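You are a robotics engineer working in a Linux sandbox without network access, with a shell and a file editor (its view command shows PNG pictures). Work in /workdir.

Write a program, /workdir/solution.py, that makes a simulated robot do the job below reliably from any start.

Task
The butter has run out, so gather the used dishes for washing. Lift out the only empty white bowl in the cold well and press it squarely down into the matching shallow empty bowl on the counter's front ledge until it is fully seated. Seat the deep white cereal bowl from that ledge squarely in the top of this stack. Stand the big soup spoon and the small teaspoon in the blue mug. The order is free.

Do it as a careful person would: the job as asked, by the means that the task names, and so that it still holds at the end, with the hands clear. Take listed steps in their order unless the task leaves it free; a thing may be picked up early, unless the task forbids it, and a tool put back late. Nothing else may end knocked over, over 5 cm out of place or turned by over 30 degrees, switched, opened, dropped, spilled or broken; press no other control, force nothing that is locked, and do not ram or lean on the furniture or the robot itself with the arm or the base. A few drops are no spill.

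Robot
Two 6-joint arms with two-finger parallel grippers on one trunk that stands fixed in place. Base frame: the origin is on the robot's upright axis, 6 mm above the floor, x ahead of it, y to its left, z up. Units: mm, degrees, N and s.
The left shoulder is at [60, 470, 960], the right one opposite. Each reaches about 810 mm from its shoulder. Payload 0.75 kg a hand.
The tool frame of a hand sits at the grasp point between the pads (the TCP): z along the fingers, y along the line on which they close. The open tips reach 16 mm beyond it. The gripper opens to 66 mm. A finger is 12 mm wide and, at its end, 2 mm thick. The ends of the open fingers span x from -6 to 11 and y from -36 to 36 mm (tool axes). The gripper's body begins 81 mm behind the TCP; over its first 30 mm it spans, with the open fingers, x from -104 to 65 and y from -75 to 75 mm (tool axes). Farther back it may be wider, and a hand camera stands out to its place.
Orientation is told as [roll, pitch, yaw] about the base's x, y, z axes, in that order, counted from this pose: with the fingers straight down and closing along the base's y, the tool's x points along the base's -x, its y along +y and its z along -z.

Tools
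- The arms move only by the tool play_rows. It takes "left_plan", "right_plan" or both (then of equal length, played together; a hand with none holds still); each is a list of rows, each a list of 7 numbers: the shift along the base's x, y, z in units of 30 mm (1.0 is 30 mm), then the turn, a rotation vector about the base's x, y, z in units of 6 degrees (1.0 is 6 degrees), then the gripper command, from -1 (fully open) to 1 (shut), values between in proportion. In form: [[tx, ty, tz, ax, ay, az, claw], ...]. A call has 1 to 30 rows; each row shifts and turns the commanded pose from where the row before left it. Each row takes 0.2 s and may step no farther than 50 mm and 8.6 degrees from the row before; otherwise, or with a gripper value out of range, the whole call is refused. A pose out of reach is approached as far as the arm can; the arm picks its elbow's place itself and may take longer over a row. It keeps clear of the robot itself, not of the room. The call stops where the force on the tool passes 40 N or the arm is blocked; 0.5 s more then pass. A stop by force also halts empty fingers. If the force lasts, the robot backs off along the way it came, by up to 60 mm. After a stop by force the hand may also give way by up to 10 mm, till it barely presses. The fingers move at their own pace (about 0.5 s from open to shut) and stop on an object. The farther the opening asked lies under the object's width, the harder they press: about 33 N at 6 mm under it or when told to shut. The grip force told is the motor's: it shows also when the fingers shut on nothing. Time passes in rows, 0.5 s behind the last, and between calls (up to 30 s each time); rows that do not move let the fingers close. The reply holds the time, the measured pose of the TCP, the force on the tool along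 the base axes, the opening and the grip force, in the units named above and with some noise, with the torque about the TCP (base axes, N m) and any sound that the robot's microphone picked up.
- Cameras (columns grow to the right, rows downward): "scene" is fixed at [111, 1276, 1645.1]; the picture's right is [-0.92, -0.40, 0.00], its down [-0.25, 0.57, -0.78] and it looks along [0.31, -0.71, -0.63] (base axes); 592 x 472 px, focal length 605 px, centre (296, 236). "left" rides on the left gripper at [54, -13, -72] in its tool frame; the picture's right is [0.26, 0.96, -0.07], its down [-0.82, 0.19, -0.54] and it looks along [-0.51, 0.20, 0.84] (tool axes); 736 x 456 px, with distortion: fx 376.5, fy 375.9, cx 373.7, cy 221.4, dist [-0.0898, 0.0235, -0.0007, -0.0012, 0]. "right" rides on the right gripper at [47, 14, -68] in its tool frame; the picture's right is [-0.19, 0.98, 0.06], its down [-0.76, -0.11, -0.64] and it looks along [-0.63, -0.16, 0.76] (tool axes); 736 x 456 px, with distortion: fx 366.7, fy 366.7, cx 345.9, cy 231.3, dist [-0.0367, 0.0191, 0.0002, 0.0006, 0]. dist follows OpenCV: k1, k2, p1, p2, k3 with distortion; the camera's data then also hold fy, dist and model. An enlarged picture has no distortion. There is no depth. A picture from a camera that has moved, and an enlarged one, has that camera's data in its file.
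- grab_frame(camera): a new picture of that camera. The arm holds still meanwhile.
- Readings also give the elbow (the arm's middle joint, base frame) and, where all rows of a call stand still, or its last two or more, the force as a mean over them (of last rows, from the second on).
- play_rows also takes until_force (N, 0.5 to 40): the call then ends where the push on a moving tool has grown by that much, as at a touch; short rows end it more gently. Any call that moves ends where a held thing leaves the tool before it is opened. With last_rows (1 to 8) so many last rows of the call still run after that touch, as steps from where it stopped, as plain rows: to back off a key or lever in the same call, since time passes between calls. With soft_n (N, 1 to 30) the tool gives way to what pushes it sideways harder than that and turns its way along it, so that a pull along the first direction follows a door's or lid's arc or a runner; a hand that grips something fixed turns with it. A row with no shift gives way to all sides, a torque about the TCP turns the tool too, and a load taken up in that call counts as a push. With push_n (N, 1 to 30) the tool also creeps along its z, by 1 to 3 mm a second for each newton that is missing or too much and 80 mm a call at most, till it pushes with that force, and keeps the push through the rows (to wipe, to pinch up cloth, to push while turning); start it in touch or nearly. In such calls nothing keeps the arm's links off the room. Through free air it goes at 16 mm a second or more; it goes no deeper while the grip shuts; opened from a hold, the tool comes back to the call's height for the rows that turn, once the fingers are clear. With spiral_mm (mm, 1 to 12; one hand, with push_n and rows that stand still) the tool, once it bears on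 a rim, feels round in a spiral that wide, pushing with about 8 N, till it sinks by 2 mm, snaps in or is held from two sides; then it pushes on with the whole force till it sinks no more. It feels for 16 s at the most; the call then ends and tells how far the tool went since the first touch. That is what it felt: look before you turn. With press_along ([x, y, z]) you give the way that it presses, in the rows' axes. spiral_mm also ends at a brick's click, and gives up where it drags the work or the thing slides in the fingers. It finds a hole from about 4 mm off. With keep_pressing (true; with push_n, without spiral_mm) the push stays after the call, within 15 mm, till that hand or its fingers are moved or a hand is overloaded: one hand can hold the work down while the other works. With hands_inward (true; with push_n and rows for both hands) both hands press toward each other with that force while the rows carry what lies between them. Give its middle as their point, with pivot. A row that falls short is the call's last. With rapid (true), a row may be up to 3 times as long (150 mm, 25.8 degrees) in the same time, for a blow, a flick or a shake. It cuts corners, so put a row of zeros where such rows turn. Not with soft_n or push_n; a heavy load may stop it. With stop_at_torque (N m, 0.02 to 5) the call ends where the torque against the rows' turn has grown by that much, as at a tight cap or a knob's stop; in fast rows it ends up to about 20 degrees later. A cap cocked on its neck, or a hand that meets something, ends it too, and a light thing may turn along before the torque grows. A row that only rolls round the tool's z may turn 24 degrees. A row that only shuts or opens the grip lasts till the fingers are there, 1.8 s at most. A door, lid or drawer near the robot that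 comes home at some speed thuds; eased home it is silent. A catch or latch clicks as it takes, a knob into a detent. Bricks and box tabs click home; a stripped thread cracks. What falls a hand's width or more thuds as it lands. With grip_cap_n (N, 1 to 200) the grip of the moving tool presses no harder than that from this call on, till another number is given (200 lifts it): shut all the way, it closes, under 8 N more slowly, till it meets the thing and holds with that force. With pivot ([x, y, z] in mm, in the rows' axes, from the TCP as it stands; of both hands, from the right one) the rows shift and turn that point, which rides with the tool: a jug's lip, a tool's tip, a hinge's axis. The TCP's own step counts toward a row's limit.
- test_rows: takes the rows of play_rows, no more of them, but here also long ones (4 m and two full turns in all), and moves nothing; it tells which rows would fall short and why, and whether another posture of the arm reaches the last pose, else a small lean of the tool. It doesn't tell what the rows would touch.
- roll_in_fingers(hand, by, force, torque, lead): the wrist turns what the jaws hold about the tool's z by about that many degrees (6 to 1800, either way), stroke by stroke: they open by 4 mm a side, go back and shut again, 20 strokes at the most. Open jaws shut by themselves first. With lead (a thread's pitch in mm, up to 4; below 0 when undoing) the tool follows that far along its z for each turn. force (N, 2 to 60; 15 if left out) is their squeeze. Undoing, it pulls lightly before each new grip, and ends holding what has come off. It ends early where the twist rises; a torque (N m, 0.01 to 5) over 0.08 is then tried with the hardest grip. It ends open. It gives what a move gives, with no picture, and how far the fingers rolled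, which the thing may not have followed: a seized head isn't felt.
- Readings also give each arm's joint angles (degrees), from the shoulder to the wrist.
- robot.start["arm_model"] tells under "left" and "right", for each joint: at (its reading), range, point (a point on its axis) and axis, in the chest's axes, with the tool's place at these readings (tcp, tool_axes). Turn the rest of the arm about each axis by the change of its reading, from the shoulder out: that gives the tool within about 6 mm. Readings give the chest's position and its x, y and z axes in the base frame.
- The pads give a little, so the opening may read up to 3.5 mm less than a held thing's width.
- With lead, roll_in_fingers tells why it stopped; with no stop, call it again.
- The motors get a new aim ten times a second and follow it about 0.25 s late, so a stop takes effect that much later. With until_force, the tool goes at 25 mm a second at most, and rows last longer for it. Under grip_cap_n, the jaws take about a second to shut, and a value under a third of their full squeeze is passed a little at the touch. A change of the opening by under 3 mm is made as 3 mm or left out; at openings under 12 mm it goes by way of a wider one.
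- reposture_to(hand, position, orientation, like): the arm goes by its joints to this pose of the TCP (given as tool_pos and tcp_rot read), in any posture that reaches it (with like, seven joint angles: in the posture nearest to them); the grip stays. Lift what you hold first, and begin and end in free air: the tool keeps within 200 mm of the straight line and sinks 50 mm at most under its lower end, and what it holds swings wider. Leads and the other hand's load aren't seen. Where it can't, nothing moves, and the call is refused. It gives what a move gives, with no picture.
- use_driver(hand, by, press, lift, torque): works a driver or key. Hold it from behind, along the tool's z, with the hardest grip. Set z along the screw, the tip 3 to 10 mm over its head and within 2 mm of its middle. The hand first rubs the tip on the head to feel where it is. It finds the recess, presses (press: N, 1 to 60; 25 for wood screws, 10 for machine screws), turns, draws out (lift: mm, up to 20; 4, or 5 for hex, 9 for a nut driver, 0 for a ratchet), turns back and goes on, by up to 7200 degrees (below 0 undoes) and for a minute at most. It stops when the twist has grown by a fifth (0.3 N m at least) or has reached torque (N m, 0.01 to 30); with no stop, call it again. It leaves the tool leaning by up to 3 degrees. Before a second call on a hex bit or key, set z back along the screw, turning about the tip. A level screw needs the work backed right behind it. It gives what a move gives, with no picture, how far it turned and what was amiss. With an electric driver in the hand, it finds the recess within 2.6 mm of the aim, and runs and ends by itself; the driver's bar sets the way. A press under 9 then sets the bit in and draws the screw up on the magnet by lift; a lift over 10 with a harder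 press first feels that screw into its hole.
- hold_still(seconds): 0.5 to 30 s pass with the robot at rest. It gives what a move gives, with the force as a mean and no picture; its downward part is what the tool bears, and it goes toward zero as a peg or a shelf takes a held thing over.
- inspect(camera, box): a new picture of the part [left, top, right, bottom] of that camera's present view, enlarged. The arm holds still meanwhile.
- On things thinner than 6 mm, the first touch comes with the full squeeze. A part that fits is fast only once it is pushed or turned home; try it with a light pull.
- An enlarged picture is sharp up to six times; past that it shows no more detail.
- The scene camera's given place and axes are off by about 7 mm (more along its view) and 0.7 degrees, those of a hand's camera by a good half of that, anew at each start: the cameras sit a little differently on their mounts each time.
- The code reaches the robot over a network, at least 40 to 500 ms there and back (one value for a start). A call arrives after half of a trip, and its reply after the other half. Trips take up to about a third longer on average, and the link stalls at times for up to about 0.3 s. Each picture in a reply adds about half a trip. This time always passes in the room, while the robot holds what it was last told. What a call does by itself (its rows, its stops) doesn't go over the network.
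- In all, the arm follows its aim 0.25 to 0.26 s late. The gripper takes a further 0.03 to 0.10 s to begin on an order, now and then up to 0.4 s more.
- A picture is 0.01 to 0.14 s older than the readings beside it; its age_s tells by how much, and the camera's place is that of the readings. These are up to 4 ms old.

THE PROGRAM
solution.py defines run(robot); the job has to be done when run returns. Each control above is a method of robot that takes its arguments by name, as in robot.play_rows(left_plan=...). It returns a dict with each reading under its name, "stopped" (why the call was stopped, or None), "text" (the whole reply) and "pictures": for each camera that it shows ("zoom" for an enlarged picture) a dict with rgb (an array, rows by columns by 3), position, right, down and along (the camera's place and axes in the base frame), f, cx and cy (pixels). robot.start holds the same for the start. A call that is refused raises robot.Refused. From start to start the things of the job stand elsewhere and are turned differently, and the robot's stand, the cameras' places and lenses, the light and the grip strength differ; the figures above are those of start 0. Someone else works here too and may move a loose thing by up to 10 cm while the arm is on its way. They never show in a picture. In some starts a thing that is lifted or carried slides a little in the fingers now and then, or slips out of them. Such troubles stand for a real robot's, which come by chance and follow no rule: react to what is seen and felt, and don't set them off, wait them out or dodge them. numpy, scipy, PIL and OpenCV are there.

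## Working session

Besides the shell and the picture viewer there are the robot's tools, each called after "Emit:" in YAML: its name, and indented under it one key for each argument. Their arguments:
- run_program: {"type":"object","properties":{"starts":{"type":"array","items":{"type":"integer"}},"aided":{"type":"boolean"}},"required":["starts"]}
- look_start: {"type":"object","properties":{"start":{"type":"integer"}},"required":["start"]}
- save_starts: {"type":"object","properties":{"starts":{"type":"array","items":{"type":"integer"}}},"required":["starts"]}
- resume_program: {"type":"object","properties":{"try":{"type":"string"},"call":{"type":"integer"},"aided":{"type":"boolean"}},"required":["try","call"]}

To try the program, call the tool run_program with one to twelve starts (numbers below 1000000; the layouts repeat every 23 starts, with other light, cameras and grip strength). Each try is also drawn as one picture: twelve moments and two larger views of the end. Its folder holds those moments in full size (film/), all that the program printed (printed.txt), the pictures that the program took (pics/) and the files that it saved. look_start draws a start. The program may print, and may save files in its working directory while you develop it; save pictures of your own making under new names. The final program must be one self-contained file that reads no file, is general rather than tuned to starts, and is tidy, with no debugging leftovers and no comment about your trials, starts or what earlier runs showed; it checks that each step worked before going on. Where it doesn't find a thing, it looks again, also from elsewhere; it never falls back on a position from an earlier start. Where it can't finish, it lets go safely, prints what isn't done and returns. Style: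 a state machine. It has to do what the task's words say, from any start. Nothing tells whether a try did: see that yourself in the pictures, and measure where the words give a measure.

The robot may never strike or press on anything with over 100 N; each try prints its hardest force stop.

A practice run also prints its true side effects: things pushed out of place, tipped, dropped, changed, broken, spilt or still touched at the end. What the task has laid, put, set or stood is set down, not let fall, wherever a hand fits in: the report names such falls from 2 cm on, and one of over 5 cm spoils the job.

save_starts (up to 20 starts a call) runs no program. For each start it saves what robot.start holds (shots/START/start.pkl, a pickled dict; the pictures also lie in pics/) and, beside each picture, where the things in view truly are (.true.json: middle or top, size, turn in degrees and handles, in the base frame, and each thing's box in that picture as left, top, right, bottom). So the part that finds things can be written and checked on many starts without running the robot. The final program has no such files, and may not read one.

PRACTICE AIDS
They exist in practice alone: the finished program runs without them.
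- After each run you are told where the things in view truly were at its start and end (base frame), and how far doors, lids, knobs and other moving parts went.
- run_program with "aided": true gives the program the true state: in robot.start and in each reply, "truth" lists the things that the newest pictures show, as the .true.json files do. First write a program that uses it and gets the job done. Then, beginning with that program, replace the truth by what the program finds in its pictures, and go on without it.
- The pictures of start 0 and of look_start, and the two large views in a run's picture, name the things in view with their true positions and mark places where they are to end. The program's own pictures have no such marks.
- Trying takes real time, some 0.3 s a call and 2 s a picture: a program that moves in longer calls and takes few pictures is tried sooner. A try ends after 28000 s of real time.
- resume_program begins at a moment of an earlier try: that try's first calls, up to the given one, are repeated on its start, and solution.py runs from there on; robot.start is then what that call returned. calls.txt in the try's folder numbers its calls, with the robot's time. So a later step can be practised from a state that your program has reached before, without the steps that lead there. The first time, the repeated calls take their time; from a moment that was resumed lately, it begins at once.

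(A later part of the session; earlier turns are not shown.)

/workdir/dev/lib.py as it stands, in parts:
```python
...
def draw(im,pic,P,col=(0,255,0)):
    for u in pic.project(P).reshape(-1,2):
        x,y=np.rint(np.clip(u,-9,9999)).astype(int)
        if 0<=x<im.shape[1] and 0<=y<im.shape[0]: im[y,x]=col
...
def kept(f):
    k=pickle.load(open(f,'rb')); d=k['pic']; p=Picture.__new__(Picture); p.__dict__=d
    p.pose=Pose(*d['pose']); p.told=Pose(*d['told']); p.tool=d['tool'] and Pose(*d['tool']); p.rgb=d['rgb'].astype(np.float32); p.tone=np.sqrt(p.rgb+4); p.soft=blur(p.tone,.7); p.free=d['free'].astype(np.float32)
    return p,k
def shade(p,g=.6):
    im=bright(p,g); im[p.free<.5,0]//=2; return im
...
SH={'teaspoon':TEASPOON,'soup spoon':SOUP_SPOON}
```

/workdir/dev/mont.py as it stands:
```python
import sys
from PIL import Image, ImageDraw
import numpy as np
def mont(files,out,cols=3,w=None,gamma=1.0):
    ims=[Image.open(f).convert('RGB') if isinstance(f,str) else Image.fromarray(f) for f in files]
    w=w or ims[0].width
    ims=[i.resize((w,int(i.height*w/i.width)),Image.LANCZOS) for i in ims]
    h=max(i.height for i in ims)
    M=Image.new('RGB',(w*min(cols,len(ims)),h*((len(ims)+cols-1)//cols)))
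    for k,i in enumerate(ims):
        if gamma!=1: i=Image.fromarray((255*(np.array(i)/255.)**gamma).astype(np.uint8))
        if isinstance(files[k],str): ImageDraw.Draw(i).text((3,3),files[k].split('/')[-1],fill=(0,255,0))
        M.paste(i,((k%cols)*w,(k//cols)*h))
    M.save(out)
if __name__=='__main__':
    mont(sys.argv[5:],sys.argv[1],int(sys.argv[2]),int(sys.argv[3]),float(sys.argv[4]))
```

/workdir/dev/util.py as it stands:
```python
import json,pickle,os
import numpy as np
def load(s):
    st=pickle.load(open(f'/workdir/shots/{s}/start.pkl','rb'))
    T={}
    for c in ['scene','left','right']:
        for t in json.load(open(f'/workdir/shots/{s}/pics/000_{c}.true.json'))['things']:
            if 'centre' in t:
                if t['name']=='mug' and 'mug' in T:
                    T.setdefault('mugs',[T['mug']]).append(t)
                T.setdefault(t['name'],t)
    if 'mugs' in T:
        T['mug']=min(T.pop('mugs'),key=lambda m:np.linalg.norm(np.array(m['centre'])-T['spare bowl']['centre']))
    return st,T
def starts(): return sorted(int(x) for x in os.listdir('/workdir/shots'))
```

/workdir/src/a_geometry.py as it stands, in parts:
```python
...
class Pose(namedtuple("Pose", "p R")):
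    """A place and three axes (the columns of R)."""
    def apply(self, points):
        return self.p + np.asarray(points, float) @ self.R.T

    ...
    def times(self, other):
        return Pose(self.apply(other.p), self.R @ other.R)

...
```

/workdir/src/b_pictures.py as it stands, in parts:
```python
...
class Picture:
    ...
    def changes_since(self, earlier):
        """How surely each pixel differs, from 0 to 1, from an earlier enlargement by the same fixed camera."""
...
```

Emit:
run_program:
  starts: [63,64,65,66,67,68,69,70,71,72,73,74]
  aided: true

```text
start 63: the program ran to its end; ended at 278 s after 184 calls; force stops 1, the hardest at 40 N; side effects: none; picture: runs/021_start63/film.png
truly, at the start (base frame, mm): butter bowl middle [663.0, 396.0, 794.0], turned -96.0 degrees; spare bowl top [416.0, 372.0, 909.0], turned -9.0 degrees; cereal bowl middle [477.0, 547.0, 937.0], turned 137.0 degrees; butter bowl top [663.0, 396.0, 775.0], turned -96.0 degrees; soup spoon middle [335.0, -31.0, 912.0], turned 78.0 degrees; teaspoon middle [335.0, 184.0, 910.0], turned -75.0 degrees; spare bowl middle [416.0, 372.0, 928.0], turned -9.0 degrees; kitchen scale tare button middle [557.0, -423.0, 922.0], slid to -0.0 (shut 0.0, open 2.0); mug middle [495.0, 126.0, 950.0], turned -5.0 degrees; mug middle [567.0, -686.0, 950.0], turned -113.0 degrees; kitchen scale middle [606.0, -333.0, 912.0], turned -61.0 degrees; fridge switch middle [269.0, 159.0, 795.0], turned to 10.0 degrees (shut -10.0, open 10.0)
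truly, at the end (base frame, mm): butter bowl middle [413.0, 379.0, 936.0], turned -65.0 degrees; cereal bowl middle [413.0, 378.0, 952.0], turned 115.0 degrees; soup spoon middle [453.0, 102.0, 992.0], turned 68.0 degrees; teaspoon middle [500.0, 120.0, 976.0], turned 163.0 degrees; spare bowl middle [413.0, 379.0, 928.0], turned -5.0 degrees; kitchen scale tare button middle [557.0, -423.0, 922.0], slid to -0.0 (shut 0.0, open 2.0); mug middle [567.0, -686.0, 950.0], turned -113.0 degrees; kitchen scale middle [606.0, -333.0, 912.0], turned -61.0 degrees; mug middle [495.0, 126.0, 950.0], turned -5.0 degrees
truly, parts that move: kitchen scale tare button slides from 0 (shut) to 2 (open) mm: -0 at the start, -0 to -0 on the way, -0 at the end; fridge switch turns from -10 (shut) to 10 (open) degrees: 10 at the start, 10 to 10 on the way, 10 at the end; cold well thermostat turns from -75 (shut) to 75 (open) degrees: -25 at the start, -25 to -25 on the way, -25 at the end; cooling switch turns from -10 (shut) to 10 (open) degrees: 10 at the start, 10 to 10 on the way, 10 at the end; glass cupboard drawer slides from 0 (shut) to 475 (open) mm: 0 at the start, 0 to 0 on the way, 0 at the end; fridge thermostat turns from -75 (shut) to 75 (open) degrees: -25 at the start, -25 to -25 on the way, -25 at the end
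All done.

start 64: the program ran to its end; ended at 349 s after 204 calls; force stops 3, the hardest at 40 N; side effects: none; picture: runs/021_start64/film.png
truly, at the start (base frame, mm): butter bowl middle [636.0, -279.0, 798.0], turned -102.0 degrees; spare bowl top [400.0, -309.0, 913.0], turned -91.0 degrees; cereal bowl middle [446.0, -124.0, 941.0], turned 74.0 degrees; butter bowl top [636.0, -279.0, 779.0], turned -102.0 degrees; soup spoon middle [278.0, -509.0, 916.0], turned 107.0 degrees; teaspoon middle [400.0, -704.0, 914.0], turned -57.0 degrees; spare bowl middle [400.0, -309.0, 932.0], turned -91.0 degrees; side plate middle [472.0, 412.0, 948.0], turned -102.0 degrees; side plate middle [472.0, 413.0, 942.0], turned -107.0 degrees; side plate middle [472.0, 413.0, 935.0], turned -95.0 degrees; side plate middle [472.0, 413.0, 929.0], turned -94.0 degrees; side plate middle [472.0, 413.0, 923.0], turned -101.0 degrees; side plate middle [472.0, 413.0, 917.0], turned -114.0 degrees; mug middle [435.0, -492.0, 954.0], turned 156.0 degrees; fridge switch middle [235.0, -486.0, 800.0], turned to 10.0 degrees (shut -10.0, open 10.0)
truly, at the end (base frame, mm): butter bowl middle [396.0, -303.0, 941.0], turned 69.0 degrees; spare bowl top [395.0, -304.0, 913.0], turned -91.0 degrees; cereal bowl middle [395.0, -303.0, 956.0], turned 20.0 degrees; butter bowl top [396.0, -303.0, 922.0], turned 69.0 degrees; soup spoon middle [477.0, -510.0, 989.0], turned 158.0 degrees; teaspoon middle [472.0, -516.0, 981.0], turned 147.0 degrees; mug middle [435.0, -492.0, 954.0], turned 156.0 degrees; side plate middle [472.0, 412.0, 948.0], turned -102.0 degrees; spare bowl middle [395.0, -304.0, 932.0], turned -91.0 degrees; side plate middle [472.0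, 413.0, 942.0], turned -107.0 degrees; side plate middle [472.0, 413.0, 935.0], turned -95.0 degrees; side plate middle [472.0, 413.0, 929.0], turned -94.0 degrees; side plate middle [472.0, 413.0, 923.0], turned -101.0 degrees; side plate middle [472.0, 413.0, 917.0], turned -114.0 degrees; fridge thermostat middle [218.0, -569.0, 797.0], turned to -25.0 degrees (shut -75.0, open 75.0); foil lid middle [569.0, -465.0, 834.0], its own corners [[540.0, -466.0, 836.0], [575.0, -495.0, 843.0], [597.0, -464.0, 833.0], [563.0, -438.0, 827.0]], 100% lying open
truly, parts that move: fridge switch turns from -10 (shut) to 10 (open) degrees: 10 at the start, 10 to 10 on the way, 10 at the end; fridge thermostat turns from -75 (shut) to 75 (open) degrees: -25 at the start, -25 to -25 on the way, -25 at the end
Setback: the teaspoon is not seen where it was
All done.

start 65: the program ran to its end; ended at 262 s after 166 calls; force stops 4, the hardest at 40 N; side effects: none; picture: runs/021_start65/film.png
truly, at the start (base frame, mm): butter bowl middle [690.0, 643.0, 797.0], turned -87.0 degrees; spare bowl top [518.0, 607.0, 912.0], turned -78.0 degrees; cereal bowl middle [508.0, 803.0, 940.0], turned -88.0 degrees; butter bowl top [690.0, 643.0, 778.0], turned -87.0 degrees; soup spoon middle [341.0, 442.0, 916.0], turned -92.0 degrees; teaspoon middle [452.0, 169.0, 913.0], turned -78.0 degrees; tumbler middle [506.0, -586.0, 949.0], turned -93.0 degrees; tumbler middle [501.0, -696.0, 949.0], turned -93.0 degrees; mug middle [604.0, -431.0, 954.0], turned -113.0 degrees; cold well thermostat middle [325.0, 850.0, 796.0], turned to -25.0 degrees (shut -75.0, open 75.0); orange juice paddle middle [693.0, -666.0, 1081.0], turned to -0.0 degrees (shut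 0.0, open 22.0); spare bowl middle [518.0, 607.0, 931.0], turned -78.0 degrees
truly, at the end (base frame, mm): butter bowl middle [518.0, 606.0, 941.0], turned -33.0 degrees; spare bowl top [517.0, 606.0, 912.0], turned -77.0 degrees; cereal bowl middle [518.0, 606.0, 957.0], turned -103.0 degrees; butter bowl top [518.0, 606.0, 922.0], turned -33.0 degrees; soup spoon middle [552.0, 425.0, 991.0], turned -169.0 degrees; teaspoon middle [544.0, 434.0, 980.0], turned -160.0 degrees; mug middle [503.0, 425.0, 954.0], turned 172.0 degrees; tumbler middle [506.0, -586.0, 949.0], turned -93.0 degrees; spare bowl middle [517.0, 606.0, 931.0], turned -77.0 degrees; tumbler middle [501.0, -696.0, 949.0], turned -93.0 degrees; mug middle [604.0, -431.0, 954.0], turned -113.0 degrees; orange juice paddle middle [693.0, -666.0, 1081.0], turned to -0.0 degrees (shut 0.0, open 22.0)
truly, parts that move: cold well thermostat turns from -75 (shut) to 75 (open) degrees: -25 at the start, -25 to -25 on the way, -25 at the end; orange juice paddle turns from 0 (shut) to 22 (open) degrees: -0 at the start, -0 to -0 on the way, -0 at the end; fridge switch turns from -10 (shut) to 10 (open) degrees: 10 at the start, 10 to 10 on the way, 10 at the end; kitchen scale tare button slides from 0 (shut) to 2 (open) mm: -0 at the start, -0 to -0 on the way, -0 at the end; fridge thermostat turns from -75 (shut) to 75 (open) degrees: -25 at the start, -25 to -25 on the way, -25 at the end
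All done.

start 66: the program ran to its end; ended at 312 s after 189 calls; force stops 6, the hardest at 40 N; side effects: none; picture: runs/021_start66/film.png
truly, at the start (base frame, mm): butter bowl middle [608.0, 589.0, 799.0], turned -89.0 degrees; spare bowl top [404.0, 543.0, 914.0], turned -87.0 degrees; cereal bowl middle [410.0, 727.0, 942.0], turned 173.0 degrees; butter bowl top [608.0, 589.0, 780.0], turned -89.0 degrees; soup spoon middle [319.0, 357.0, 917.0], turned 73.0 degrees; teaspoon middle [339.0, 189.0, 915.0], turned -95.0 degrees; mug middle [436.0, 314.0, 955.0], turned -108.0 degrees; spare bowl middle [404.0, 543.0, 933.0], turned -87.0 degrees; tumbler middle [574.0, -659.0, 957.0], turned -85.0 degrees; fridge switch middle [249.0, 308.0, 801.0], turned to 10.0 degrees (shut -10.0, open 10.0); mug middle [651.0, -492.0, 955.0], turned -105.0 degrees; fridge thermostat middle [249.0, 223.0, 798.0], turned to -25.0 degrees (shut -75.0, open 75.0)
truly, at the end (base frame, mm): butter bowl middle [402.0, 548.0, 941.0], turned -45.0 degrees; spare bowl top [402.0, 548.0, 914.0], turned -85.0 degrees; cereal bowl middle [402.0, 548.0, 957.0], turned -179.0 degrees; butter bowl top [402.0, 548.0, 922.0], turned -45.0 degrees; soup spoon middle [451.0, 356.0, 989.0], turned -117.0 degrees; mug top [442.0, 331.0, 915.0], turned -108.0 degrees; teaspoon middle [456.0, 350.0, 980.0], turned -133.0 degrees; spare bowl middle [402.0, 548.0, 933.0], turned -85.0 degrees; mug middle [436.0, 314.0, 955.0], turned -108.0 degrees; tumbler middle [574.0, -659.0, 957.0], turned -85.0 degrees; mug middle [651.0, -492.0, 955.0], turned -105.0 degrees; foil lid middle [572.0, 394.0, 835.0], its own corners [[544.0, 387.0, 837.0], [584.0,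 366.0, 844.0], [600.0, 400.0, 834.0], [561.0, 419.0, 827.0]], 100% lying open; foil lid middle [588.0, 438.0, 839.0], its own corners [[564.0, 435.0, 824.0], [581.0, 419.0, 863.0], [613.0, 441.0, 854.0], [595.0, 455.0, 817.0]], 65% lying open; foil lid middle [585.0, 467.0, 833.0], its own corners [[563.0, 485.0, 827.0], [572.0, 440.0, 824.0], [607.0, 450.0, 840.0], [596.0, 492.0, 842.0]], 100% lying open; cream cheese portion middle [588.0, 468.0, 826.0], turned -76.0 degrees; foil lid middle [601.0, 399.0, 836.0], its own corners [[592.0, 383.0, 858.0], [613.0, 423.0, 852.0], [611.0, 415.0, 814.0], [591.0, 377.0, 821.0]], 22% lying open
truly, parts that move: fridge switch turns from -10 (shut) to 10 (open) degrees: 10 at the start, 10 to 10 on the way, 10 at the end; fridge thermostat turns from -75 (shut) to 75 (open) degrees: -25 at the start, -25 to -25 on the way, -25 at the end; cold well thermostat turns from -75 (shut) to 75 (open) degrees: -25 at the start, -25 to -25 on the way, -25 at the end; cooling switch turns from -10 (shut) to 10 (open) degrees: 10 at the start, 10 to 10 on the way, 10 at the end; kitchen scale tare button slides from 0 (shut) to 2 (open) mm: -0 at the start, -0 to -0 on the way, -0 at the end
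All done.

start 67: the program ran to its end; ended at 380 s after 253 calls; force stops 5, the hardest at 40 N; side effects: none; picture: runs/021_start67/film.png
truly, at the start (base frame, mm): butter bowl middle [619.0, 634.0, 787.0], turned -83.0 degrees; spare bowl top [440.0, 592.0, 902.0], turned -178.0 degrees; cereal bowl middle [363.0, 778.0, 930.0], turned -104.0 degrees; butter bowl top [619.0, 634.0, 768.0], turned -83.0 degrees; soup spoon middle [354.0, 454.0, 906.0], turned -170.0 degrees; teaspoon middle [527.0, 214.0, 903.0], turned 86.0 degrees; mug middle [443.0, 373.0, 944.0], turned -65.0 degrees; fridge switch middle [260.0, 347.0, 789.0], turned to 10.0 degrees (shut -10.0, open 10.0); fridge thermostat middle [262.0, 262.0, 786.0], turned to -25.0 degrees (shut -75.0, open 75.0); spare bowl middle [440.0, 592.0, 921.0], turned -178.0 degrees; tumbler middle [613.0, -610.0, 941.0], turned -84.0 degrees; mug middle [685.0, -441.0, 944.0], turned -104.0 degrees
truly, at the end (base frame, mm): butter bowl middle [435.0, 586.0, 930.0], turned -140.0 degrees; spare bowl top [435.0, 586.0, 902.0], turned -180.0 degrees; cereal bowl middle [435.0, 586.0, 945.0], turned -10.0 degrees; butter bowl top [435.0, 586.0, 911.0], turned -140.0 degrees; soup spoon middle [453.0, 421.0, 986.0], turned -137.0 degrees; teaspoon middle [445.0, 367.0, 969.0], turned 104.0 degrees; mug middle [443.0, 373.0, 944.0], turned -65.0 degrees; spare bowl middle [435.0, 586.0, 921.0], turned -180.0 degrees; tumbler middle [613.0, -610.0, 941.0], turned -84.0 degrees; foil lid middle [580.0, 442.0, 824.0], its own corners [[553.0, 435.0, 825.0], [593.0, 415.0, 832.0], [608.0, 450.0, 822.0], [569.0, 468.0, 816.0]], 100% lying open; mug middle [685.0, -441.0, 944.0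], turned -104.0 degrees
truly, parts that move: fridge switch turns from -10 (shut) to 10 (open) degrees: 10 at the start, 10 to 10 on the way, 10 at the end; fridge thermostat turns from -75 (shut) to 75 (open) degrees: -25 at the start, -25 to -25 on the way, -25 at the end; cold well thermostat turns from -75 (shut) to 75 (open) degrees: -25 at the start, -25 to -25 on the way, -25 at the end; kitchen scale tare button slides from 0 (shut) to 2 (open) mm: -0 at the start, -0 to -0 on the way, -0 at the end
Setback: the left hand has lost its hold
Setback: the left hand has lost its hold
All done.

start 68: the program ran to its end; ended at 377 s after 204 calls; force stops 0; side effects: none; picture: runs/021_start68/film.png
truly, at the start (base frame, mm): butter bowl middle [695.0, 240.0, 787.0], turned -90.0 degrees; spare bowl top [518.0, 205.0, 902.0], turned -78.0 degrees; cereal bowl middle [526.0, 396.0, 930.0], turned -175.0 degrees; butter bowl top [695.0, 240.0, 768.0], turned -90.0 degrees; soup spoon middle [362.0, 83.0, 905.0], turned -92.0 degrees; teaspoon middle [357.0, -138.0, 903.0], turned -82.0 degrees; mug middle [484.0, -131.0, 943.0], turned -78.0 degrees; spare bowl middle [518.0, 205.0, 921.0], turned -78.0 degrees; fridge thermostat middle [297.0, -80.0, 786.0], turned to -25.0 degrees (shut -75.0, open 75.0); fridge switch middle [309.0, 5.0, 789.0], turned to 10.0 degrees (shut -10.0, open 10.0); cold well thermostat middle [324.0, 439.0, 786.0], turned to -25.0 degrees (shut -75.0, open 75.0); cooling switch middle [336.0, 524.0, 789.0], turned to 10.0 degrees (shut -10.0, open 10.0)
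truly, at the end (base frame, mm): butter bowl middle [511.0, 208.0, 929.0], turned -37.0 degrees; cereal bowl middle [511.0, 207.0, 945.0], turned 150.0 degrees; soup spoon middle [494.0, -94.0, 975.0], turned -119.0 degrees; teaspoon middle [484.0, -95.0, 965.0], turned -110.0 degrees; kitchen scale tare button middle [608.0, -481.0, 915.0], slid to -0.0 (shut 0.0, open 2.0); spare bowl middle [511.0, 208.0, 921.0], turned -77.0 degrees
truly, parts that move: fridge thermostat turns from -75 (shut) to 75 (open) degrees: -25 at the start, -25 to -25 on the way, -25 at the end; fridge switch turns from -10 (shut) to 10 (open) degrees: 10 at the start, 10 to 10 on the way, 10 at the end; cold well thermostat turns from -75 (shut) to 75 (open) degrees: -25 at the start, -25 to -25 on the way, -25 at the end; cooling switch turns from -10 (shut) to 10 (open) degrees: 10 at the start, 10 to 10 on the way, 10 at the end; glass cupboard drawer slides from 0 (shut) to 475 (open) mm: 0 at the start, 0 to 0 on the way, 0 at the end; canopy light switch turns from -10 (shut) to 10 (open) degrees: 10 at the start, 10 to 10 on the way, 10 at the end; kitchen scale tare button slides from 0 (shut) to 2 (open) mm: -0 at the start, -0 to -0 on the way, -0 at the end
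All done.

start 69: the program ran to its end; ended at 411 s after 204 calls; force stops 0; side effects: none; picture: runs/021_start69/film.png
truly, at the start (base frame, mm): butter bowl middle [557.0, 789.0, 785.0], turned -49.0 degrees; spare bowl top [418.0, 620.0, 900.0], turned -54.0 degrees; cereal bowl middle [319.0, 795.0, 928.0], turned 67.0 degrees; butter bowl top [557.0, 789.0, 766.0], turned -49.0 degrees; soup spoon middle [385.0, 460.0, 903.0], turned 122.0 degrees; teaspoon middle [684.0, 271.0, 901.0], turned 113.0 degrees; mug middle [523.0, 513.0, 941.0], turned -17.0 degrees; spare bowl middle [418.0, 620.0, 919.0], turned -54.0 degrees; fridge switch middle [425.0, 352.0, 786.0], turned to 10.0 degrees (shut -10.0, open 10.0)
truly, at the end (base frame, mm): butter bowl middle [412.0, 620.0, 929.0], turned -4.0 degrees; spare bowl top [411.0, 620.0, 900.0], turned -53.0 degrees; cereal bowl middle [412.0, 620.0, 945.0], turned -56.0 degrees; butter bowl top [412.0, 620.0, 910.0], turned -4.0 degrees; soup spoon middle [535.0, 496.0, 984.0], turned 157.0 degrees; mug top [506.0, 519.0, 901.0], turned -17.0 degrees; teaspoon middle [509.0, 544.0, 967.0], turned -100.0 degrees; spare bowl middle [411.0, 620.0, 919.0], turned -53.0 degrees; mug middle [523.0, 513.0, 941.0], turned -17.0 degrees
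truly, parts that move: fridge switch turns from -10 (shut) to 10 (open) degrees: 10 at the start, 10 to 10 on the way, 10 at the end; kitchen scale tare button slides from 0 (shut) to 2 (open) mm: -0 at the start, -0 to -0 on the way, -0 at the end; fridge thermostat turns from -75 (shut) to 75 (open) degrees: -25 at the start, -25 to -25 on the way, -25 at the end; cold well thermostat turns from -75 (shut) to 75 (open) degrees: -25 at the start, -25 to -25 on the way, -25 at the end; cooling switch turns from -10 (shut) to 10 (open) degrees: 10 at the start, 10 to 10 on the way, 10 at the end; canopy light switch turns from -10 (shut) to 10 (open) degrees: 10 at the start, 10 to 10 on the way, 10 at the end
Setback: the left hand has lost its hold
All done.

start 70: the program ran to its end; ended at 338 s after 203 calls; force stops 0; side effects: none; picture: runs/021_start70/film.png
truly, at the start (base frame, mm): butter bowl middle [605.0, -306.0, 783.0], turned -96.0 degrees; spare bowl top [375.0, -329.0, 899.0], turned -101.0 degrees; cereal bowl middle [416.0, -141.0, 927.0], turned -106.0 degrees; butter bowl top [605.0, -306.0, 765.0], turned -96.0 degrees; soup spoon middle [343.0, -773.0, 902.0], turned -156.0 degrees; teaspoon middle [287.0, -593.0, 900.0], turned -133.0 degrees; side plate middle [429.0, 376.0, 933.0], turned -100.0 degrees; side plate middle [429.0, 376.0, 927.0], turned -105.0 degrees; side plate middle [429.0, 376.0, 921.0], turned -93.0 degrees; side plate middle [429.0, 376.0, 915.0], turned -93.0 degrees; side plate middle [429.0, 377.0, 909.0], turned -99.0 degrees; mug middle [402.0, -599.0, 940.0], turned 66.0 degrees; spare bowl middle [375.0, -329.0, 917.0], turned -101.0 degrees; side plate middle [429.0, 376.0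, 903.0], turned -113.0 degrees; foil lid middle [549.0, -499.0, 820.0], its own corners [[521.0, -500.0, 822.0], [556.0, -528.0, 829.0], [578.0, -497.0, 818.0], [543.0, -472.0, 812.0]], 100% lying open; foil lid middle [573.0, -458.0, 824.0], its own corners [[548.0, -457.0, 809.0], [562.0, -475.0, 848.0], [597.0, -459.0, 839.0], [582.0, -443.0, 802.0]], 64% lying open
truly, at the end (base frame, mm): butter bowl middle [373.0, -326.0, 926.0], turned 60.0 degrees; spare bowl top [373.0, -326.0, 899.0], turned -100.0 degrees; cereal bowl middle [374.0, -326.0, 941.0], turned 14.0 degrees; butter bowl top [373.0, -326.0, 907.0], turned 60.0 degrees; soup spoon middle [414.0, -587.0, 980.0], turned -137.0 degrees; teaspoon middle [387.0, -641.0, 966.0], turned 52.0 degrees; side plate middle [429.0, 376.0, 933.0], turned -100.0 degrees; side plate middle [429.0, 376.0, 927.0], turned -105.0 degrees; mug middle [402.0, -599.0, 940.0], turned 66.0 degrees; side plate middle [429.0, 376.0, 921.0], turned -93.0 degrees; spare bowl middle [373.0, -326.0, 917.0], turned -100.0 degrees; side plate middle [429.0, 376.0, 915.0], turned -93.0 degrees; side plate middle [429.0, 377.0, 909.0], turned -99.0 degrees; side plate middle [429.0, 376.0, 903.0], turned -113.0 degrees; foil lid middle [549.0, -499.0, 820.0], its own corners [[521.0, -500.0, 822.0], [556.0, -528.0, 829.0], [578.0, -497.0, 818.0], [543.0, -472.0, 812.0]], 100% lying open; cream cheese portion middle [549.0, -501.0, 812.0], turned -35.0 degrees
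truly, parts that move: plate cupboard drawer slides from 0 (shut) to 475 (open) mm: 0 at the start, 0 to 0 on the way, 0 at the end; kitchen scale tare button slides from 0 (shut) to 2 (open) mm: -0 at the start, -0 to -0 on the way, -0 at the end; fridge thermostat turns from -75 (shut) to 75 (open) degrees: -25 at the start, -25 to -25 on the way, -25 at the end
All done.

start 71: the program ran to its end; ended at 297 s after 161 calls; force stops 0; side effects: none; picture: runs/021_start71/film.png
truly, at the start (base frame, mm): butter bowl middle [655.0, -315.0, 790.0], turned -93.0 degrees; spare bowl top [472.0, -336.0, 905.0], turned -93.0 degrees; cereal bowl middle [481.0, -138.0, 933.0], turned -172.0 degrees; butter bowl top [655.0, -315.0, 771.0], turned -93.0 degrees; soup spoon middle [311.0, -552.0, 909.0], turned -60.0 degrees; mug top [468.0, -629.0, 906.0], turned 93.0 degrees; teaspoon middle [307.0, -750.0, 907.0], turned -141.0 degrees; side plate middle [490.0, 377.0, 940.0], turned -101.0 degrees; side plate middle [490.0, 378.0, 934.0], turned -106.0 degrees; side plate middle [490.0, 378.0, 928.0], turned -95.0 degrees; side plate middle [490.0, 378.0, 922.0], turned -94.0 degrees; side plate middle [491.0, 378.0, 916.0], turned -100.0 degrees; side plate middle [490.0, 378.0, 909.0], turned -114.0 degrees; spare bowl middle [472.0, -336.0, 924.0], turned -93.0 degrees; mug middle [467.0, -611.0, 947.0], turned 93.0 degrees; fridge switch middle [257.0, -522.0, 792.0], turned to 10.0 degrees (shut -10.0, open 10.0)
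truly, at the end (base frame, mm): butter bowl middle [472.0, -336.0, 933.0], turned -33.0 degrees; spare bowl top [472.0, -336.0, 905.0], turned -93.0 degrees; cereal bowl middle [473.0, -336.0, 948.0], turned 155.0 degrees; butter bowl top [472.0, -336.0, 914.0], turned -33.0 degrees; soup spoon middle [471.0, -653.0, 979.0], turned 96.0 degrees; mug top [468.0, -629.0, 906.0], turned 93.0 degrees; teaspoon middle [465.0, -656.0, 973.0], turned 86.0 degrees; side plate middle [490.0, 377.0, 940.0], turned -101.0 degrees; side plate middle [490.0, 378.0, 934.0], turned -106.0 degrees; side plate middle [490.0, 378.0, 928.0], turned -95.0 degrees; mug middle [467.0, -611.0, 947.0], turned 93.0 degrees; side plate middle [490.0, 378.0, 922.0], turned -94.0 degrees; spare bowl middle [472.0, -336.0, 924.0], turned -93.0 degrees; side plate middle [491.0, 378.0, 916.0], turned -100.0 degrees; side plate middle [490.0, 378.0, 909.0], turned -114.0 degrees; foil lid middle [590.0, -500.0, 827.0], its own corners [[561.0, -501.0, 829.0], [596.0, -529.0, 836.0], [619.0, -499.0, 825.0], [584.0, -473.0, 819.0]], 100% lying open
truly, parts that move: fridge switch turns from -10 (shut) to 10 (open) degrees: 10 at the start, 10 to 10 on the way, 10 at the end; kitchen scale tare button slides from 0 (shut) to 2 (open) mm: -0 at the start, -0 to -0 on the way, -0 at the end; fridge thermostat turns from -75 (shut) to 75 (open) degrees: -25 at the start, -25 to -25 on the way, -25 at the end
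All done.

start 72: the program ran to its end; ended at 370 s after 200 calls; force stops 0; side effects: none; picture: runs/021_start72/film.png
truly, at the start (base frame, mm): butter bowl middle [616.0, 367.0, 781.0], turned -91.0 degrees; spare bowl top [364.0, 311.0, 896.0], turned 88.0 degrees; cereal bowl middle [436.0, 526.0, 924.0], turned 100.0 degrees; butter bowl top [616.0, 367.0, 762.0], turned -91.0 degrees; soup spoon middle [331.0, -108.0, 900.0], turned 135.0 degrees; mug top [459.0, 137.0, 897.0], turned -104.0 degrees; teaspoon middle [331.0, 143.0, 897.0], turned -155.0 degrees; spare bowl middle [364.0, 311.0, 915.0], turned 88.0 degrees; cold well thermostat middle [216.0, 536.0, 780.0], turned to -25.0 degrees (shut -75.0, open 75.0); glass cupboard drawer middle [476.0, -500.0, 770.0], slid to 0.0 (shut 0.0, open 475.0); mug middle [455.0, 119.0, 938.0], turned -104.0 degrees; kitchen scale tare button middle [664.0, -440.0, 909.0], slid to -0.0 (shut 0.0, open 2.0); mug middle [605.0, -716.0, 938.0], turned -108.0 degrees
truly, at the end (base frame, mm): butter bowl middle [368.0, 312.0, 924.0], turned -150.0 degrees; cereal bowl middle [369.0, 312.0, 939.0], turned 133.0 degrees; butter bowl top [368.0, 312.0, 905.0], turned -150.0 degrees; soup spoon middle [436.0, 110.0, 979.0], turned 63.0 degrees; teaspoon middle [483.0, 131.0, 964.0], turned 154.0 degrees; spare bowl middle [368.0, 312.0, 915.0], turned 90.0 degrees; cold well thermostat middle [216.0, 536.0, 780.0], turned to -25.0 degrees (shut -75.0, open 75.0); glass cupboard drawer middle [476.0, -500.0, 770.0], slid to 0.0 (shut 0.0, open 475.0); mug middle [455.0, 119.0, 938.0], turned -104.0 degrees; kitchen scale tare button middle [664.0, -440.0, 909.0], slid to -0.0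 (shut 0.0, open 2.0); mug middle [605.0, -716.0, 938.0], turned -108.0 degrees
truly, parts that move: cold well thermostat turns from -75 (shut) to 75 (open) degrees: -25 at the start, -25 to -25 on the way, -25 at the end; glass cupboard drawer slides from 0 (shut) to 475 (open) mm: 0 at the start, 0 to 0 on the way, 0 at the end; kitchen scale tare button slides from 0 (shut) to 2 (open) mm: -0 at the start, -0 to -0 on the way, -0 at the end; cooling switch turns from -10 (shut) to 10 (open) degrees: 10 at the start, 10 to 10 on the way, 10 at the end; fridge switch turns from -10 (shut) to 10 (open) degrees: 10 at the start, 10 to 10 on the way, 10 at the end; fridge thermostat turns from -75 (shut) to 75 (open) degrees: -25 at the start, -25 to -25 on the way, -25 at the end; canopy light switch turns from -10 (shut) to 10 (open) degrees: 10 at the start, 10 to 10 on the way, 10 at the end
Setback: the teaspoon is not seen where it was
Setback: the teaspoon is not seen where it was
All done.

start 73: the program ran to its end; ended at 352 s after 197 calls; force stops 8, the hardest at 40 N; side effects: none; picture: runs/021_start73/film.png
truly, at the start (base frame, mm): butter bowl middle [715.0, 315.0, 800.0], turned -91.0 degrees; spare bowl top [500.0, 294.0, 915.0], turned -97.0 degrees; cereal bowl middle [518.0, 474.0, 943.0], turned 100.0 degrees; butter bowl top [715.0, 315.0, 781.0], turned -91.0 degrees; soup spoon middle [368.0, 107.0, 919.0], turned 78.0 degrees; teaspoon middle [543.0, -170.0, 917.0], turned 108.0 degrees; spare bowl middle [500.0, 294.0, 934.0], turned -97.0 degrees; mug middle [525.0, 80.0, 957.0], turned 82.0 degrees; cold well thermostat middle [343.0, 527.0, 800.0], turned to -25.0 degrees (shut -75.0, open 75.0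); fridge switch middle [318.0, 93.0, 802.0], turned to 10.0 degrees (shut -10.0, open 10.0); glass cupboard drawer middle [486.0, -531.0, 789.0], slid to 0.0 (shut 0.0, open 475.0); cooling switch middle [356.0, 612.0, 802.0], turned to 10.0 degrees (shut -10.0, open 10.0)
truly, at the end (base frame, mm): butter bowl middle [486.0, 299.0, 943.0], turned -14.0 degrees; cereal bowl middle [486.0, 299.0, 958.0], turned 76.0 degrees; soup spoon middle [531.0, 30.0, 995.0], turned 123.0 degrees; mug top [523.0, 62.0, 916.0], turned 82.0 degrees; teaspoon middle [547.0, 75.0, 983.0], turned -149.0 degrees; spare bowl middle [486.0, 299.0, 934.0], turned -94.0 degrees; glass cupboard drawer middle [486.0, -531.0, 789.0], slid to 0.0 (shut 0.0, open 475.0)
truly, parts that move: cold well thermostat turns from -75 (shut) to 75 (open) degrees: -25 at the start, -25 to -25 on the way, -25 at the end; fridge switch turns from -10 (shut) to 10 (open) degrees: 10 at the start, 10 to 10 on the way, 10 at the end; glass cupboard drawer slides from 0 (shut) to 475 (open) mm: 0 at the start, 0 to 0 on the way, 0 at the end; cooling switch turns from -10 (shut) to 10 (open) degrees: 10 at the start, 10 to 10 on the way, 10 at the end; fridge thermostat turns from -75 (shut) to 75 (open) degrees: -25 at the start, -25 to -25 on the way, -25 at the end
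All done.

start 74: the program ran to its end; ended at 362 s after 219 calls; force stops 0; side effects: none; picture: runs/021_start74/film.png
truly, at the start (base frame, mm): butter bowl middle [709.0, 299.0, 784.0], turned -91.0 degrees; spare bowl top [496.0, 231.0, 899.0], turned -85.0 degrees; cereal bowl middle [478.0, 411.0, 927.0], turned 97.0 degrees; butter bowl top [709.0, 299.0, 765.0], turned -91.0 degrees; soup spoon middle [447.0, -198.0, 902.0], turned -95.0 degrees; teaspoon middle [409.0, -19.0, 900.0], turned 128.0 degrees; side plate middle [398.0, 945.0, 934.0], turned -90.0 degrees; side plate middle [398.0, 945.0, 927.0], turned -95.0 degrees; side plate middle [398.0, 945.0, 921.0], turned -83.0 degrees; side plate middle [398.0, 945.0, 915.0], turned -83.0 degrees; side plate middle [398.0, 946.0, 909.0], turned -89.0 degrees; side plate middle [398.0, 945.0, 903.0], turned -103.0 degrees; canopy light switch middle [294.0, 610.0, 785.0], turned to 10.0 degrees (shut -10.0, open 10.0); cooling switch middle [301.0, 536.0, 785.0], turned to 10.0 degrees (shut -10.0, open 10.0); kitchen scale tare button middle [659.0, -438.0, 912.0], slid to -0.0 (shut 0.0, open 2.0); side plate middle [644.0, 844.0, 903.0], turned -110.0 degrees
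truly, at the end (base frame, mm): butter bowl middle [490.0, 231.0, 928.0], turned -41.0 degrees; spare bowl top [490.0, 231.0, 899.0], turned -86.0 degrees; cereal bowl middle [490.0, 231.0, 943.0], turned 90.0 degrees; butter bowl top [490.0, 231.0, 909.0], turned -41.0 degrees; soup spoon middle [448.0, -198.0, 902.0], turned -96.0 degrees; mug top [567.0, 3.0, 900.0], turned 57.0 degrees; teaspoon middle [590.0, 18.0, 968.0], turned -151.0 degrees; cold well thermostat middle [300.0, 450.0, 783.0], turned to -25.0 degrees (shut -75.0, open 75.0); spare bowl middle [490.0, 231.0, 918.0], turned -86.0 degrees
truly, parts that move: canopy light switch turns from -10 (shut) to 10 (open) degrees: 10 at the start, 10 to 10 on the way, 10 at the end; cooling switch turns from -10 (shut) to 10 (open) degrees: 10 at the start, 10 to 10 on the way, 10 at the end; kitchen scale tare button slides from 0 (shut) to 2 (open) mm: -0 at the start, -0 to -0 on the way, -0 at the end; cold well thermostat turns from -75 (shut) to 75 (open) degrees: -25 at the start, -25 to -25 on the way, -25 at the end; fridge thermostat turns from -75 (shut) to 75 (open) degrees: -25 at the start, -25 to -25 on the way, -25 at the end; fridge switch turns from -10 (shut) to 10 (open) degrees: 10 at the start, 10 to 10 on the way, 10 at the end
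Setback: the right arm has no room at the blue mug
Setback: the right arm has no room at the blue mug
Setback: the right arm has no room at the blue mug
Setback: the right arm has no room at the blue mug
Setback: the right arm has no room at the blue mug
Setback: the right arm has no room at the blue mug
Not done: soup spoon
```

```bash
cd /workdir && awk '/STATE find_spoon teaspoon/{p=1} p' runs/021_start74/log.txt | grep -v "  sight\|quality\|   play" | cut -c1-230 | head -50; ls runs/021_start74/*.pkl | tail -22 | xargs -n1 basename | tr '\n' ' '; cat dev/lib.py | head -60
```

```text
STATE find_spoon teaspoon call 107 t 160.4 cpu 12
  spoons teaspoon err [ 0.4 -0.3 -2.9] yaw -0.0
  spoons teaspoon err [-0.5  1.2  1.3] yaw -0.2
  ERR cere2 [-0.3 -1.7  0.9] blue1 [-0.  -0.8  1.9] counter 894.3
  GRASP right 42 clear 33 [427.5 -44.9 910.3] fingers [ 0.  0. -1.] q [ 48.9  47.5  44.2   1.3  87.4 104. ] turns [-0.  0.] relay None
STATE take_spoon teaspoon call 123 t 196.9 cpu 24
  TRUE teaspoon [420.0, -34.0, 900.0] moved [ 11. -15.   0.] yaw 128.0 tilt 0 z [893.0, 907.0]
  handle True teaspoon err [18.1 -0.1  1.3] yaw -0.2
STATE carry_spoon teaspoon call 134 t 212.0 cpu 24
  TRUE teaspoon [597.0, 4.0, 1202.0] moved [177.  38. 302.] yaw 154.0 tilt 82 z [1131.0, 1274.0]
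  HELD pic teaspoon err [ -9.5   3.4 -61.2] in tool [62.   2.9  1.3] tilt 81.8 82
  TRUE teaspoon [598.0, 5.0, 1148.0] moved [  1.   1. -54.] yaw 167.0 tilt 84 z [1077.0, 1219.0]
  HELD pic teaspoon err [-13.3   0.3 -62.6] in tool [63.9  3.1  1.5] tilt 77.9 84
  slid None None true 84 None
  ERR cere2 [-0.4 -1.6  0.9] blue1 [-0.1 -0.7  2. ] counter 894.4
  HELD end teaspoon err [-13.3   0.4 -62.6] in tool [63.9  3.2  1.6] tilt 77.9 84
STATE stand_spoon teaspoon call 139 t 218.1 cpu 24
  TRUE teaspoon [596.0, 4.0, 1097.0] moved [ -2.  -1. -51.] yaw 165.0 tilt 84 z [1026.0, 1168.0]
  HELD pic teaspoon err [-12.    0.8 -62.9] in tool [63.9  3.1  2.2] tilt 78.6 84
STATE check_spoon teaspoon call 151 t 231.8 cpu 25
  TRUE teaspoon [590.0, 18.0, 968.0] moved [  -6.   14. -129.] yaw -151.0 tilt 82 z [896.0, 1039.0]
  in mug True teaspoon err [-1.9 -2.1  1.9] yaw 10.0
STATE find_spoon soup spoon call 153 t 237.3 cpu 25
  spoons
  spoons soup spoon err [ 1.7 -2.3  1.6] yaw -0.0
  spoons soup spoon err [ 0.5 -2.2  1.6] yaw -0.1
  ERR cere2 [-0.5 -1.6  1.1] blue1 [-0.2 -0.5  2.2] counter 894.6
  GRASP right 46 clear 84 [ 447.9 -162.9  910.8] fingers [ 0.  0. -1.] q [ 38.7  31.3  73.1  -0.4  75.5 136.9] turns [0. 0.] relay None
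STATE take_spoon soup spoon call 158 t 250.1 cpu 35
  handle True soup spoon err [ 0.5 -2.3  1.6] yaw -0.1
STATE carry_spoon soup spoon call 169 t 267.0 cpu 35
  TRUE soup spoon [577.0, 28.0, 1168.0] moved [130. 226. 266.] yaw -73.0 tilt 85 z [1077.0, 1258.0]
  HELD pic soup spoon err [-2.  -1.   3.2] in tool [ 3.1 -1.3 -1.9] tilt 85.2 85
  TRUE soup spoon [570.0, 21.0, 1114.0] moved [ -7.  -7. -54.] yaw -109.0 tilt 77 z [1025.0, 1202.0]
  HELD pic soup spoon err [-1.6 -1.3  0.4] in tool [ 0.  -1.2 -1.8] tilt 76.5 77
  slid [ -53.4    6.  -124. ] 138 true 77 28
  TRUE soup spoon [365.0, 102.0, 1136.0] moved [-205.   81.   22.] yaw -92.0 tilt 77 z [1048.0, 1225.0]
  HELD pic soup spoon err [ 4.8 43.9  0.7] in tool [11.6  4.8 42.4] tilt 138.5 77
  AGAIN blue mug
SETBACK Setback('the right arm has no room at the blue mug')
STATE recover soup spoon call 177 t 280.6 cpu 36
STATE carry_spoon soup spoon call 177 t 280.6 cpu 36
SETBACK Setback('the right arm has no room at the blue mug')
STATE recover soup spoon call 177 t 280.6 cpu 36
STATE carry_spoon soup spoon call 177 t 280.6 cpu 36
SETBACK Setback('the right arm has no room at the blue mug')
STATE recover soup spoon call 177 t 280.6 cpu 36
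STATE put_back soup spoon call 177 t 280.6 cpu 36
STATE recover soup spoon call 184 t 294.5 cpu 36
STATE find_spoon soup spoon call 186 t 297.6 cpu 36
k123_find_spoon_r.pkl k127_take_spoon_r.pkl k136_carry_spoon_s.pkl k139_carry_spoon_s.pkl k143_stand_spoon_s.pkl k153_check_spoon_s.pkl k154_find_spoon_s.pkl k155_find_spoon_s.pkl k156_find_spoon_s.pkl k158_find_spoon_r.pkl k162_take_spoon_r.pkl k171_carry_spoon_s.pkl k174_carry_spoon_s.pkl k174_slid.pkl k176_carry_spoon_s.pkl k188_find_spoon_r.pkl k190_find_spoon_r.pkl k194_take_spoon_r.pkl k203_carry_spoon_s.pkl k206_carry_spoon_s.pkl k206_slid.pkl k208_carry_spoon_s.pkl import glob
src=''.join(open(f).read() for f in sorted(glob.glob('/workdir/src/[a-y]_*.py')))
open('/workdir/dev/_sol.py','w').write(src)
from _sol import *
from util import *
from mont import mont
np.set_printoptions(precision=2,suppress=True,linewidth=200)
def rim_of(T,n):
    t=T[n]; f=np.array([*t['centre'][:2],t['foot_top_z'][1]])
    if n=='mug': f[:2]-=18.4*np.array([np.cos(np.radians(t['yaw'])),np.sin(np.radians(t['yaw']))])
    return f
def draw(im,pic,P,col=(0,255,0)):
    for u in pic.project(P).reshape(-1,2):
        x,y=np.rint(np.clip(u,-9,9999)).astype(int)
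        if 0<=x<im.shape[1] and 0<=y<im.shape[0]: im[y,x]=col
def bright(pic,g=.6): return (255*(pic.rgb/255)**g).astype(np.uint8)
def scatter(x,y,title='',w=270,h=200):
    im=np.full((h,w,3),255,np.uint8); x=np.array(x); y=np.array(y)
    X=lambda v:int(10+(w-20)*(v-x.min())/(np.ptp(x)+1e-9)); Y=lambda v:int(h-10-(h-34)*(v-y.min())/(np.ptp(y)+1e-9))
    cv2.line(im,(X(0),0),(X(0),h),(200,200,200)); cv2.line(im,(0,Y(0)),(w,Y(0)),(200,200,200)); cv2.rectangle(im,(0,0),(w-1,h-1),(0,0,0))
    col=cv2.applyColorMap(np.linspace(0,255,len(x)).astype(np.uint8)[None],cv2.COLORMAP_JET)[0][:,::-1]
    for a,b,c in zip(x,y,col): cv2.circle(im,(X(a),Y(b)),2,tuple(int(v*.8) for v in c),-1)
    cv2.putText(im,f'{title} x{x.min():.2f}..{x.max():.2f} y{y.min():.2f}..{y.max():.2f}',(3,12),0,.38,(0,0,0)); return im
def kept(f):
    k=pickle.load(open(f,'rb')); d=k['pic']; p=Picture.__new__(Picture); p.__dict__=d
    p.pose=Pose(*d['pose']); p.told=Pose(*d['told']); p.tool=d['tool'] and Pose(*d['tool']); p.rgb=d['rgb'].astype(np.float32); p.tone=np.sqrt(p.rgb+4); p.soft=blur(p.tone,.7); p.free=d['free'].astype(np.float32)
    return p,k
def shade(p,g=.6):
    im=bright(p,g); im[p.free<.5,0]//=2; return im
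def thick(im,pic,P,col=(0,255,0),r=1):
    for u in pic.project(P).reshape(-1,2): cv2.circle(im,np.rint(np.clip(u,-9,9999)).astype(int).tolist(),r,col,-1)
SH={'teaspoon':TEASPOON,'soup spoon':SOUP_SPOON}
```

```bash
cd /workdir && awk '/STATE take_spoon teaspoon/{p=1} /STATE carry_spoon/{p=0} p' runs/021_start74/log.txt | cut -c1-170; cd dev && cat > /tmp/v.py <<'E'
import sys; sys.path.insert(0,'/workdir/dev')
from lib import *
R='/workdir/runs/021_start74/'
ims=[]
for a,b in (('k136','k139'),('k171','k174')):
    bg,_=kept(R+a+'_carry_spoon_s.pkl'); p,k=kept(R+b+'_carry_spoon_s.pkl')
    sh=SH[k['item']]; P=Pose(*k['tool']).times(Pose(*k['held']))
    im=shade(p); draw(im,p,P.apply(sh.outline)); c=np.repeat((p.changes_since(bg)*255).astype(np.uint8)[...,None],3,2); draw(c,p,P.apply(sh.outline),(255,0,0))
    ims.append(np.hstack([im,c]))
cv2.imwrite('/workdir/dev/view/a.png',np.vstack(ims)[...,::-1])
E
python /tmp/v.py
```

```text
STATE take_spoon teaspoon call 123 t 196.9 cpu 24
     play 124 r 12  at [ 427.9  -44.6 1022.1] err [0.3 0.3 1.8] [ 0.4 -0.4  0.3] F [-19.6 -23.9 -12.8] bend 18 gap 34.0 
     play 125 r 2  at [426.6 -46.6 985.8] err [-1.  -1.7  0.4] [-0.   0.  -0.1] F [-15.1 -17.4  -5.8] bend 20 gap 34.0 
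     play 126 r 2  at [428.4 -44.5 956.9] err [0.9 0.4 1.6] [ 0.2 -0.1 -0.3] F [5.3 5.2 7.9] bend 22 gap 34.0 
  TRUE teaspoon [420.0, -34.0, 900.0] moved [ 11. -15.   0.] yaw 128.0 tilt 0 z [893.0, 907.0]
  handle True teaspoon err [18.1 -0.1  1.3] yaw -0.2
     play 128 r 2  at [428.6 -43.4 931.6] err [ 0.4  1.  -3.7] [-0.4  0.2  0.3] F [22.7 26.5  3.8] bend 26 gap 34.0 
     play 129 r 1  at [427.1 -44.4 918.3] err [-1.1 -0.  -4. ] [-0.3  0.2  0.2] F [24.5 28.2  2.6] bend 31 gap 34.0 
     play 130 r 1  at [428.2 -43.4 918.2] err [0.1 1.  1.9] [ 0.1 -0.  -0.1] F [20.  22.   2.1] bend 31 gap 34.0 
     play 131 r 0 {'push_n': 3, 'press_along': [0, 0, -1]} at [427.9 -43.6 909.2] err   F [18.8 21.2 10.6] bend 36 gap 34.3 
     play 132 r 0  at [427.6 -44.  909.3] err   F [-3.9 -4.4 -0.3] bend 36 gap 7.3 
     play 133 r 2  at [427.3 -44.7 924.2] err [-0.3 -0.7 -5.1] [-0.3  0.2  0.1] F [-12.1 -13.4  -7.3] bend 33 gap 7.3 
     play 134 r 3  at [427.8 -43.9 953.8] err [ 0.1  0.  -0.5] [-0.2  0.1  0.3] F [-23.5 -26.7  -9.4] bend 26 gap 7.3 
```

View /workdir/dev/view/a.png

```text
The path /workdir/dev/view/a.png does not exist. Please provide a valid path.
```

```bash
cd /workdir && ls -d view dev/view 2>&1; sed -i 's#/workdir/dev/view/a.png#/workdir/view/a.png#' /tmp/v.py && python /tmp/v.py; ls -la view/a.png
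```

```text
ls: cannot access 'dev/view': No such file or directory
view
-rw-r--r-- 1 agent agent 993727 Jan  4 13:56 view/a.png
```

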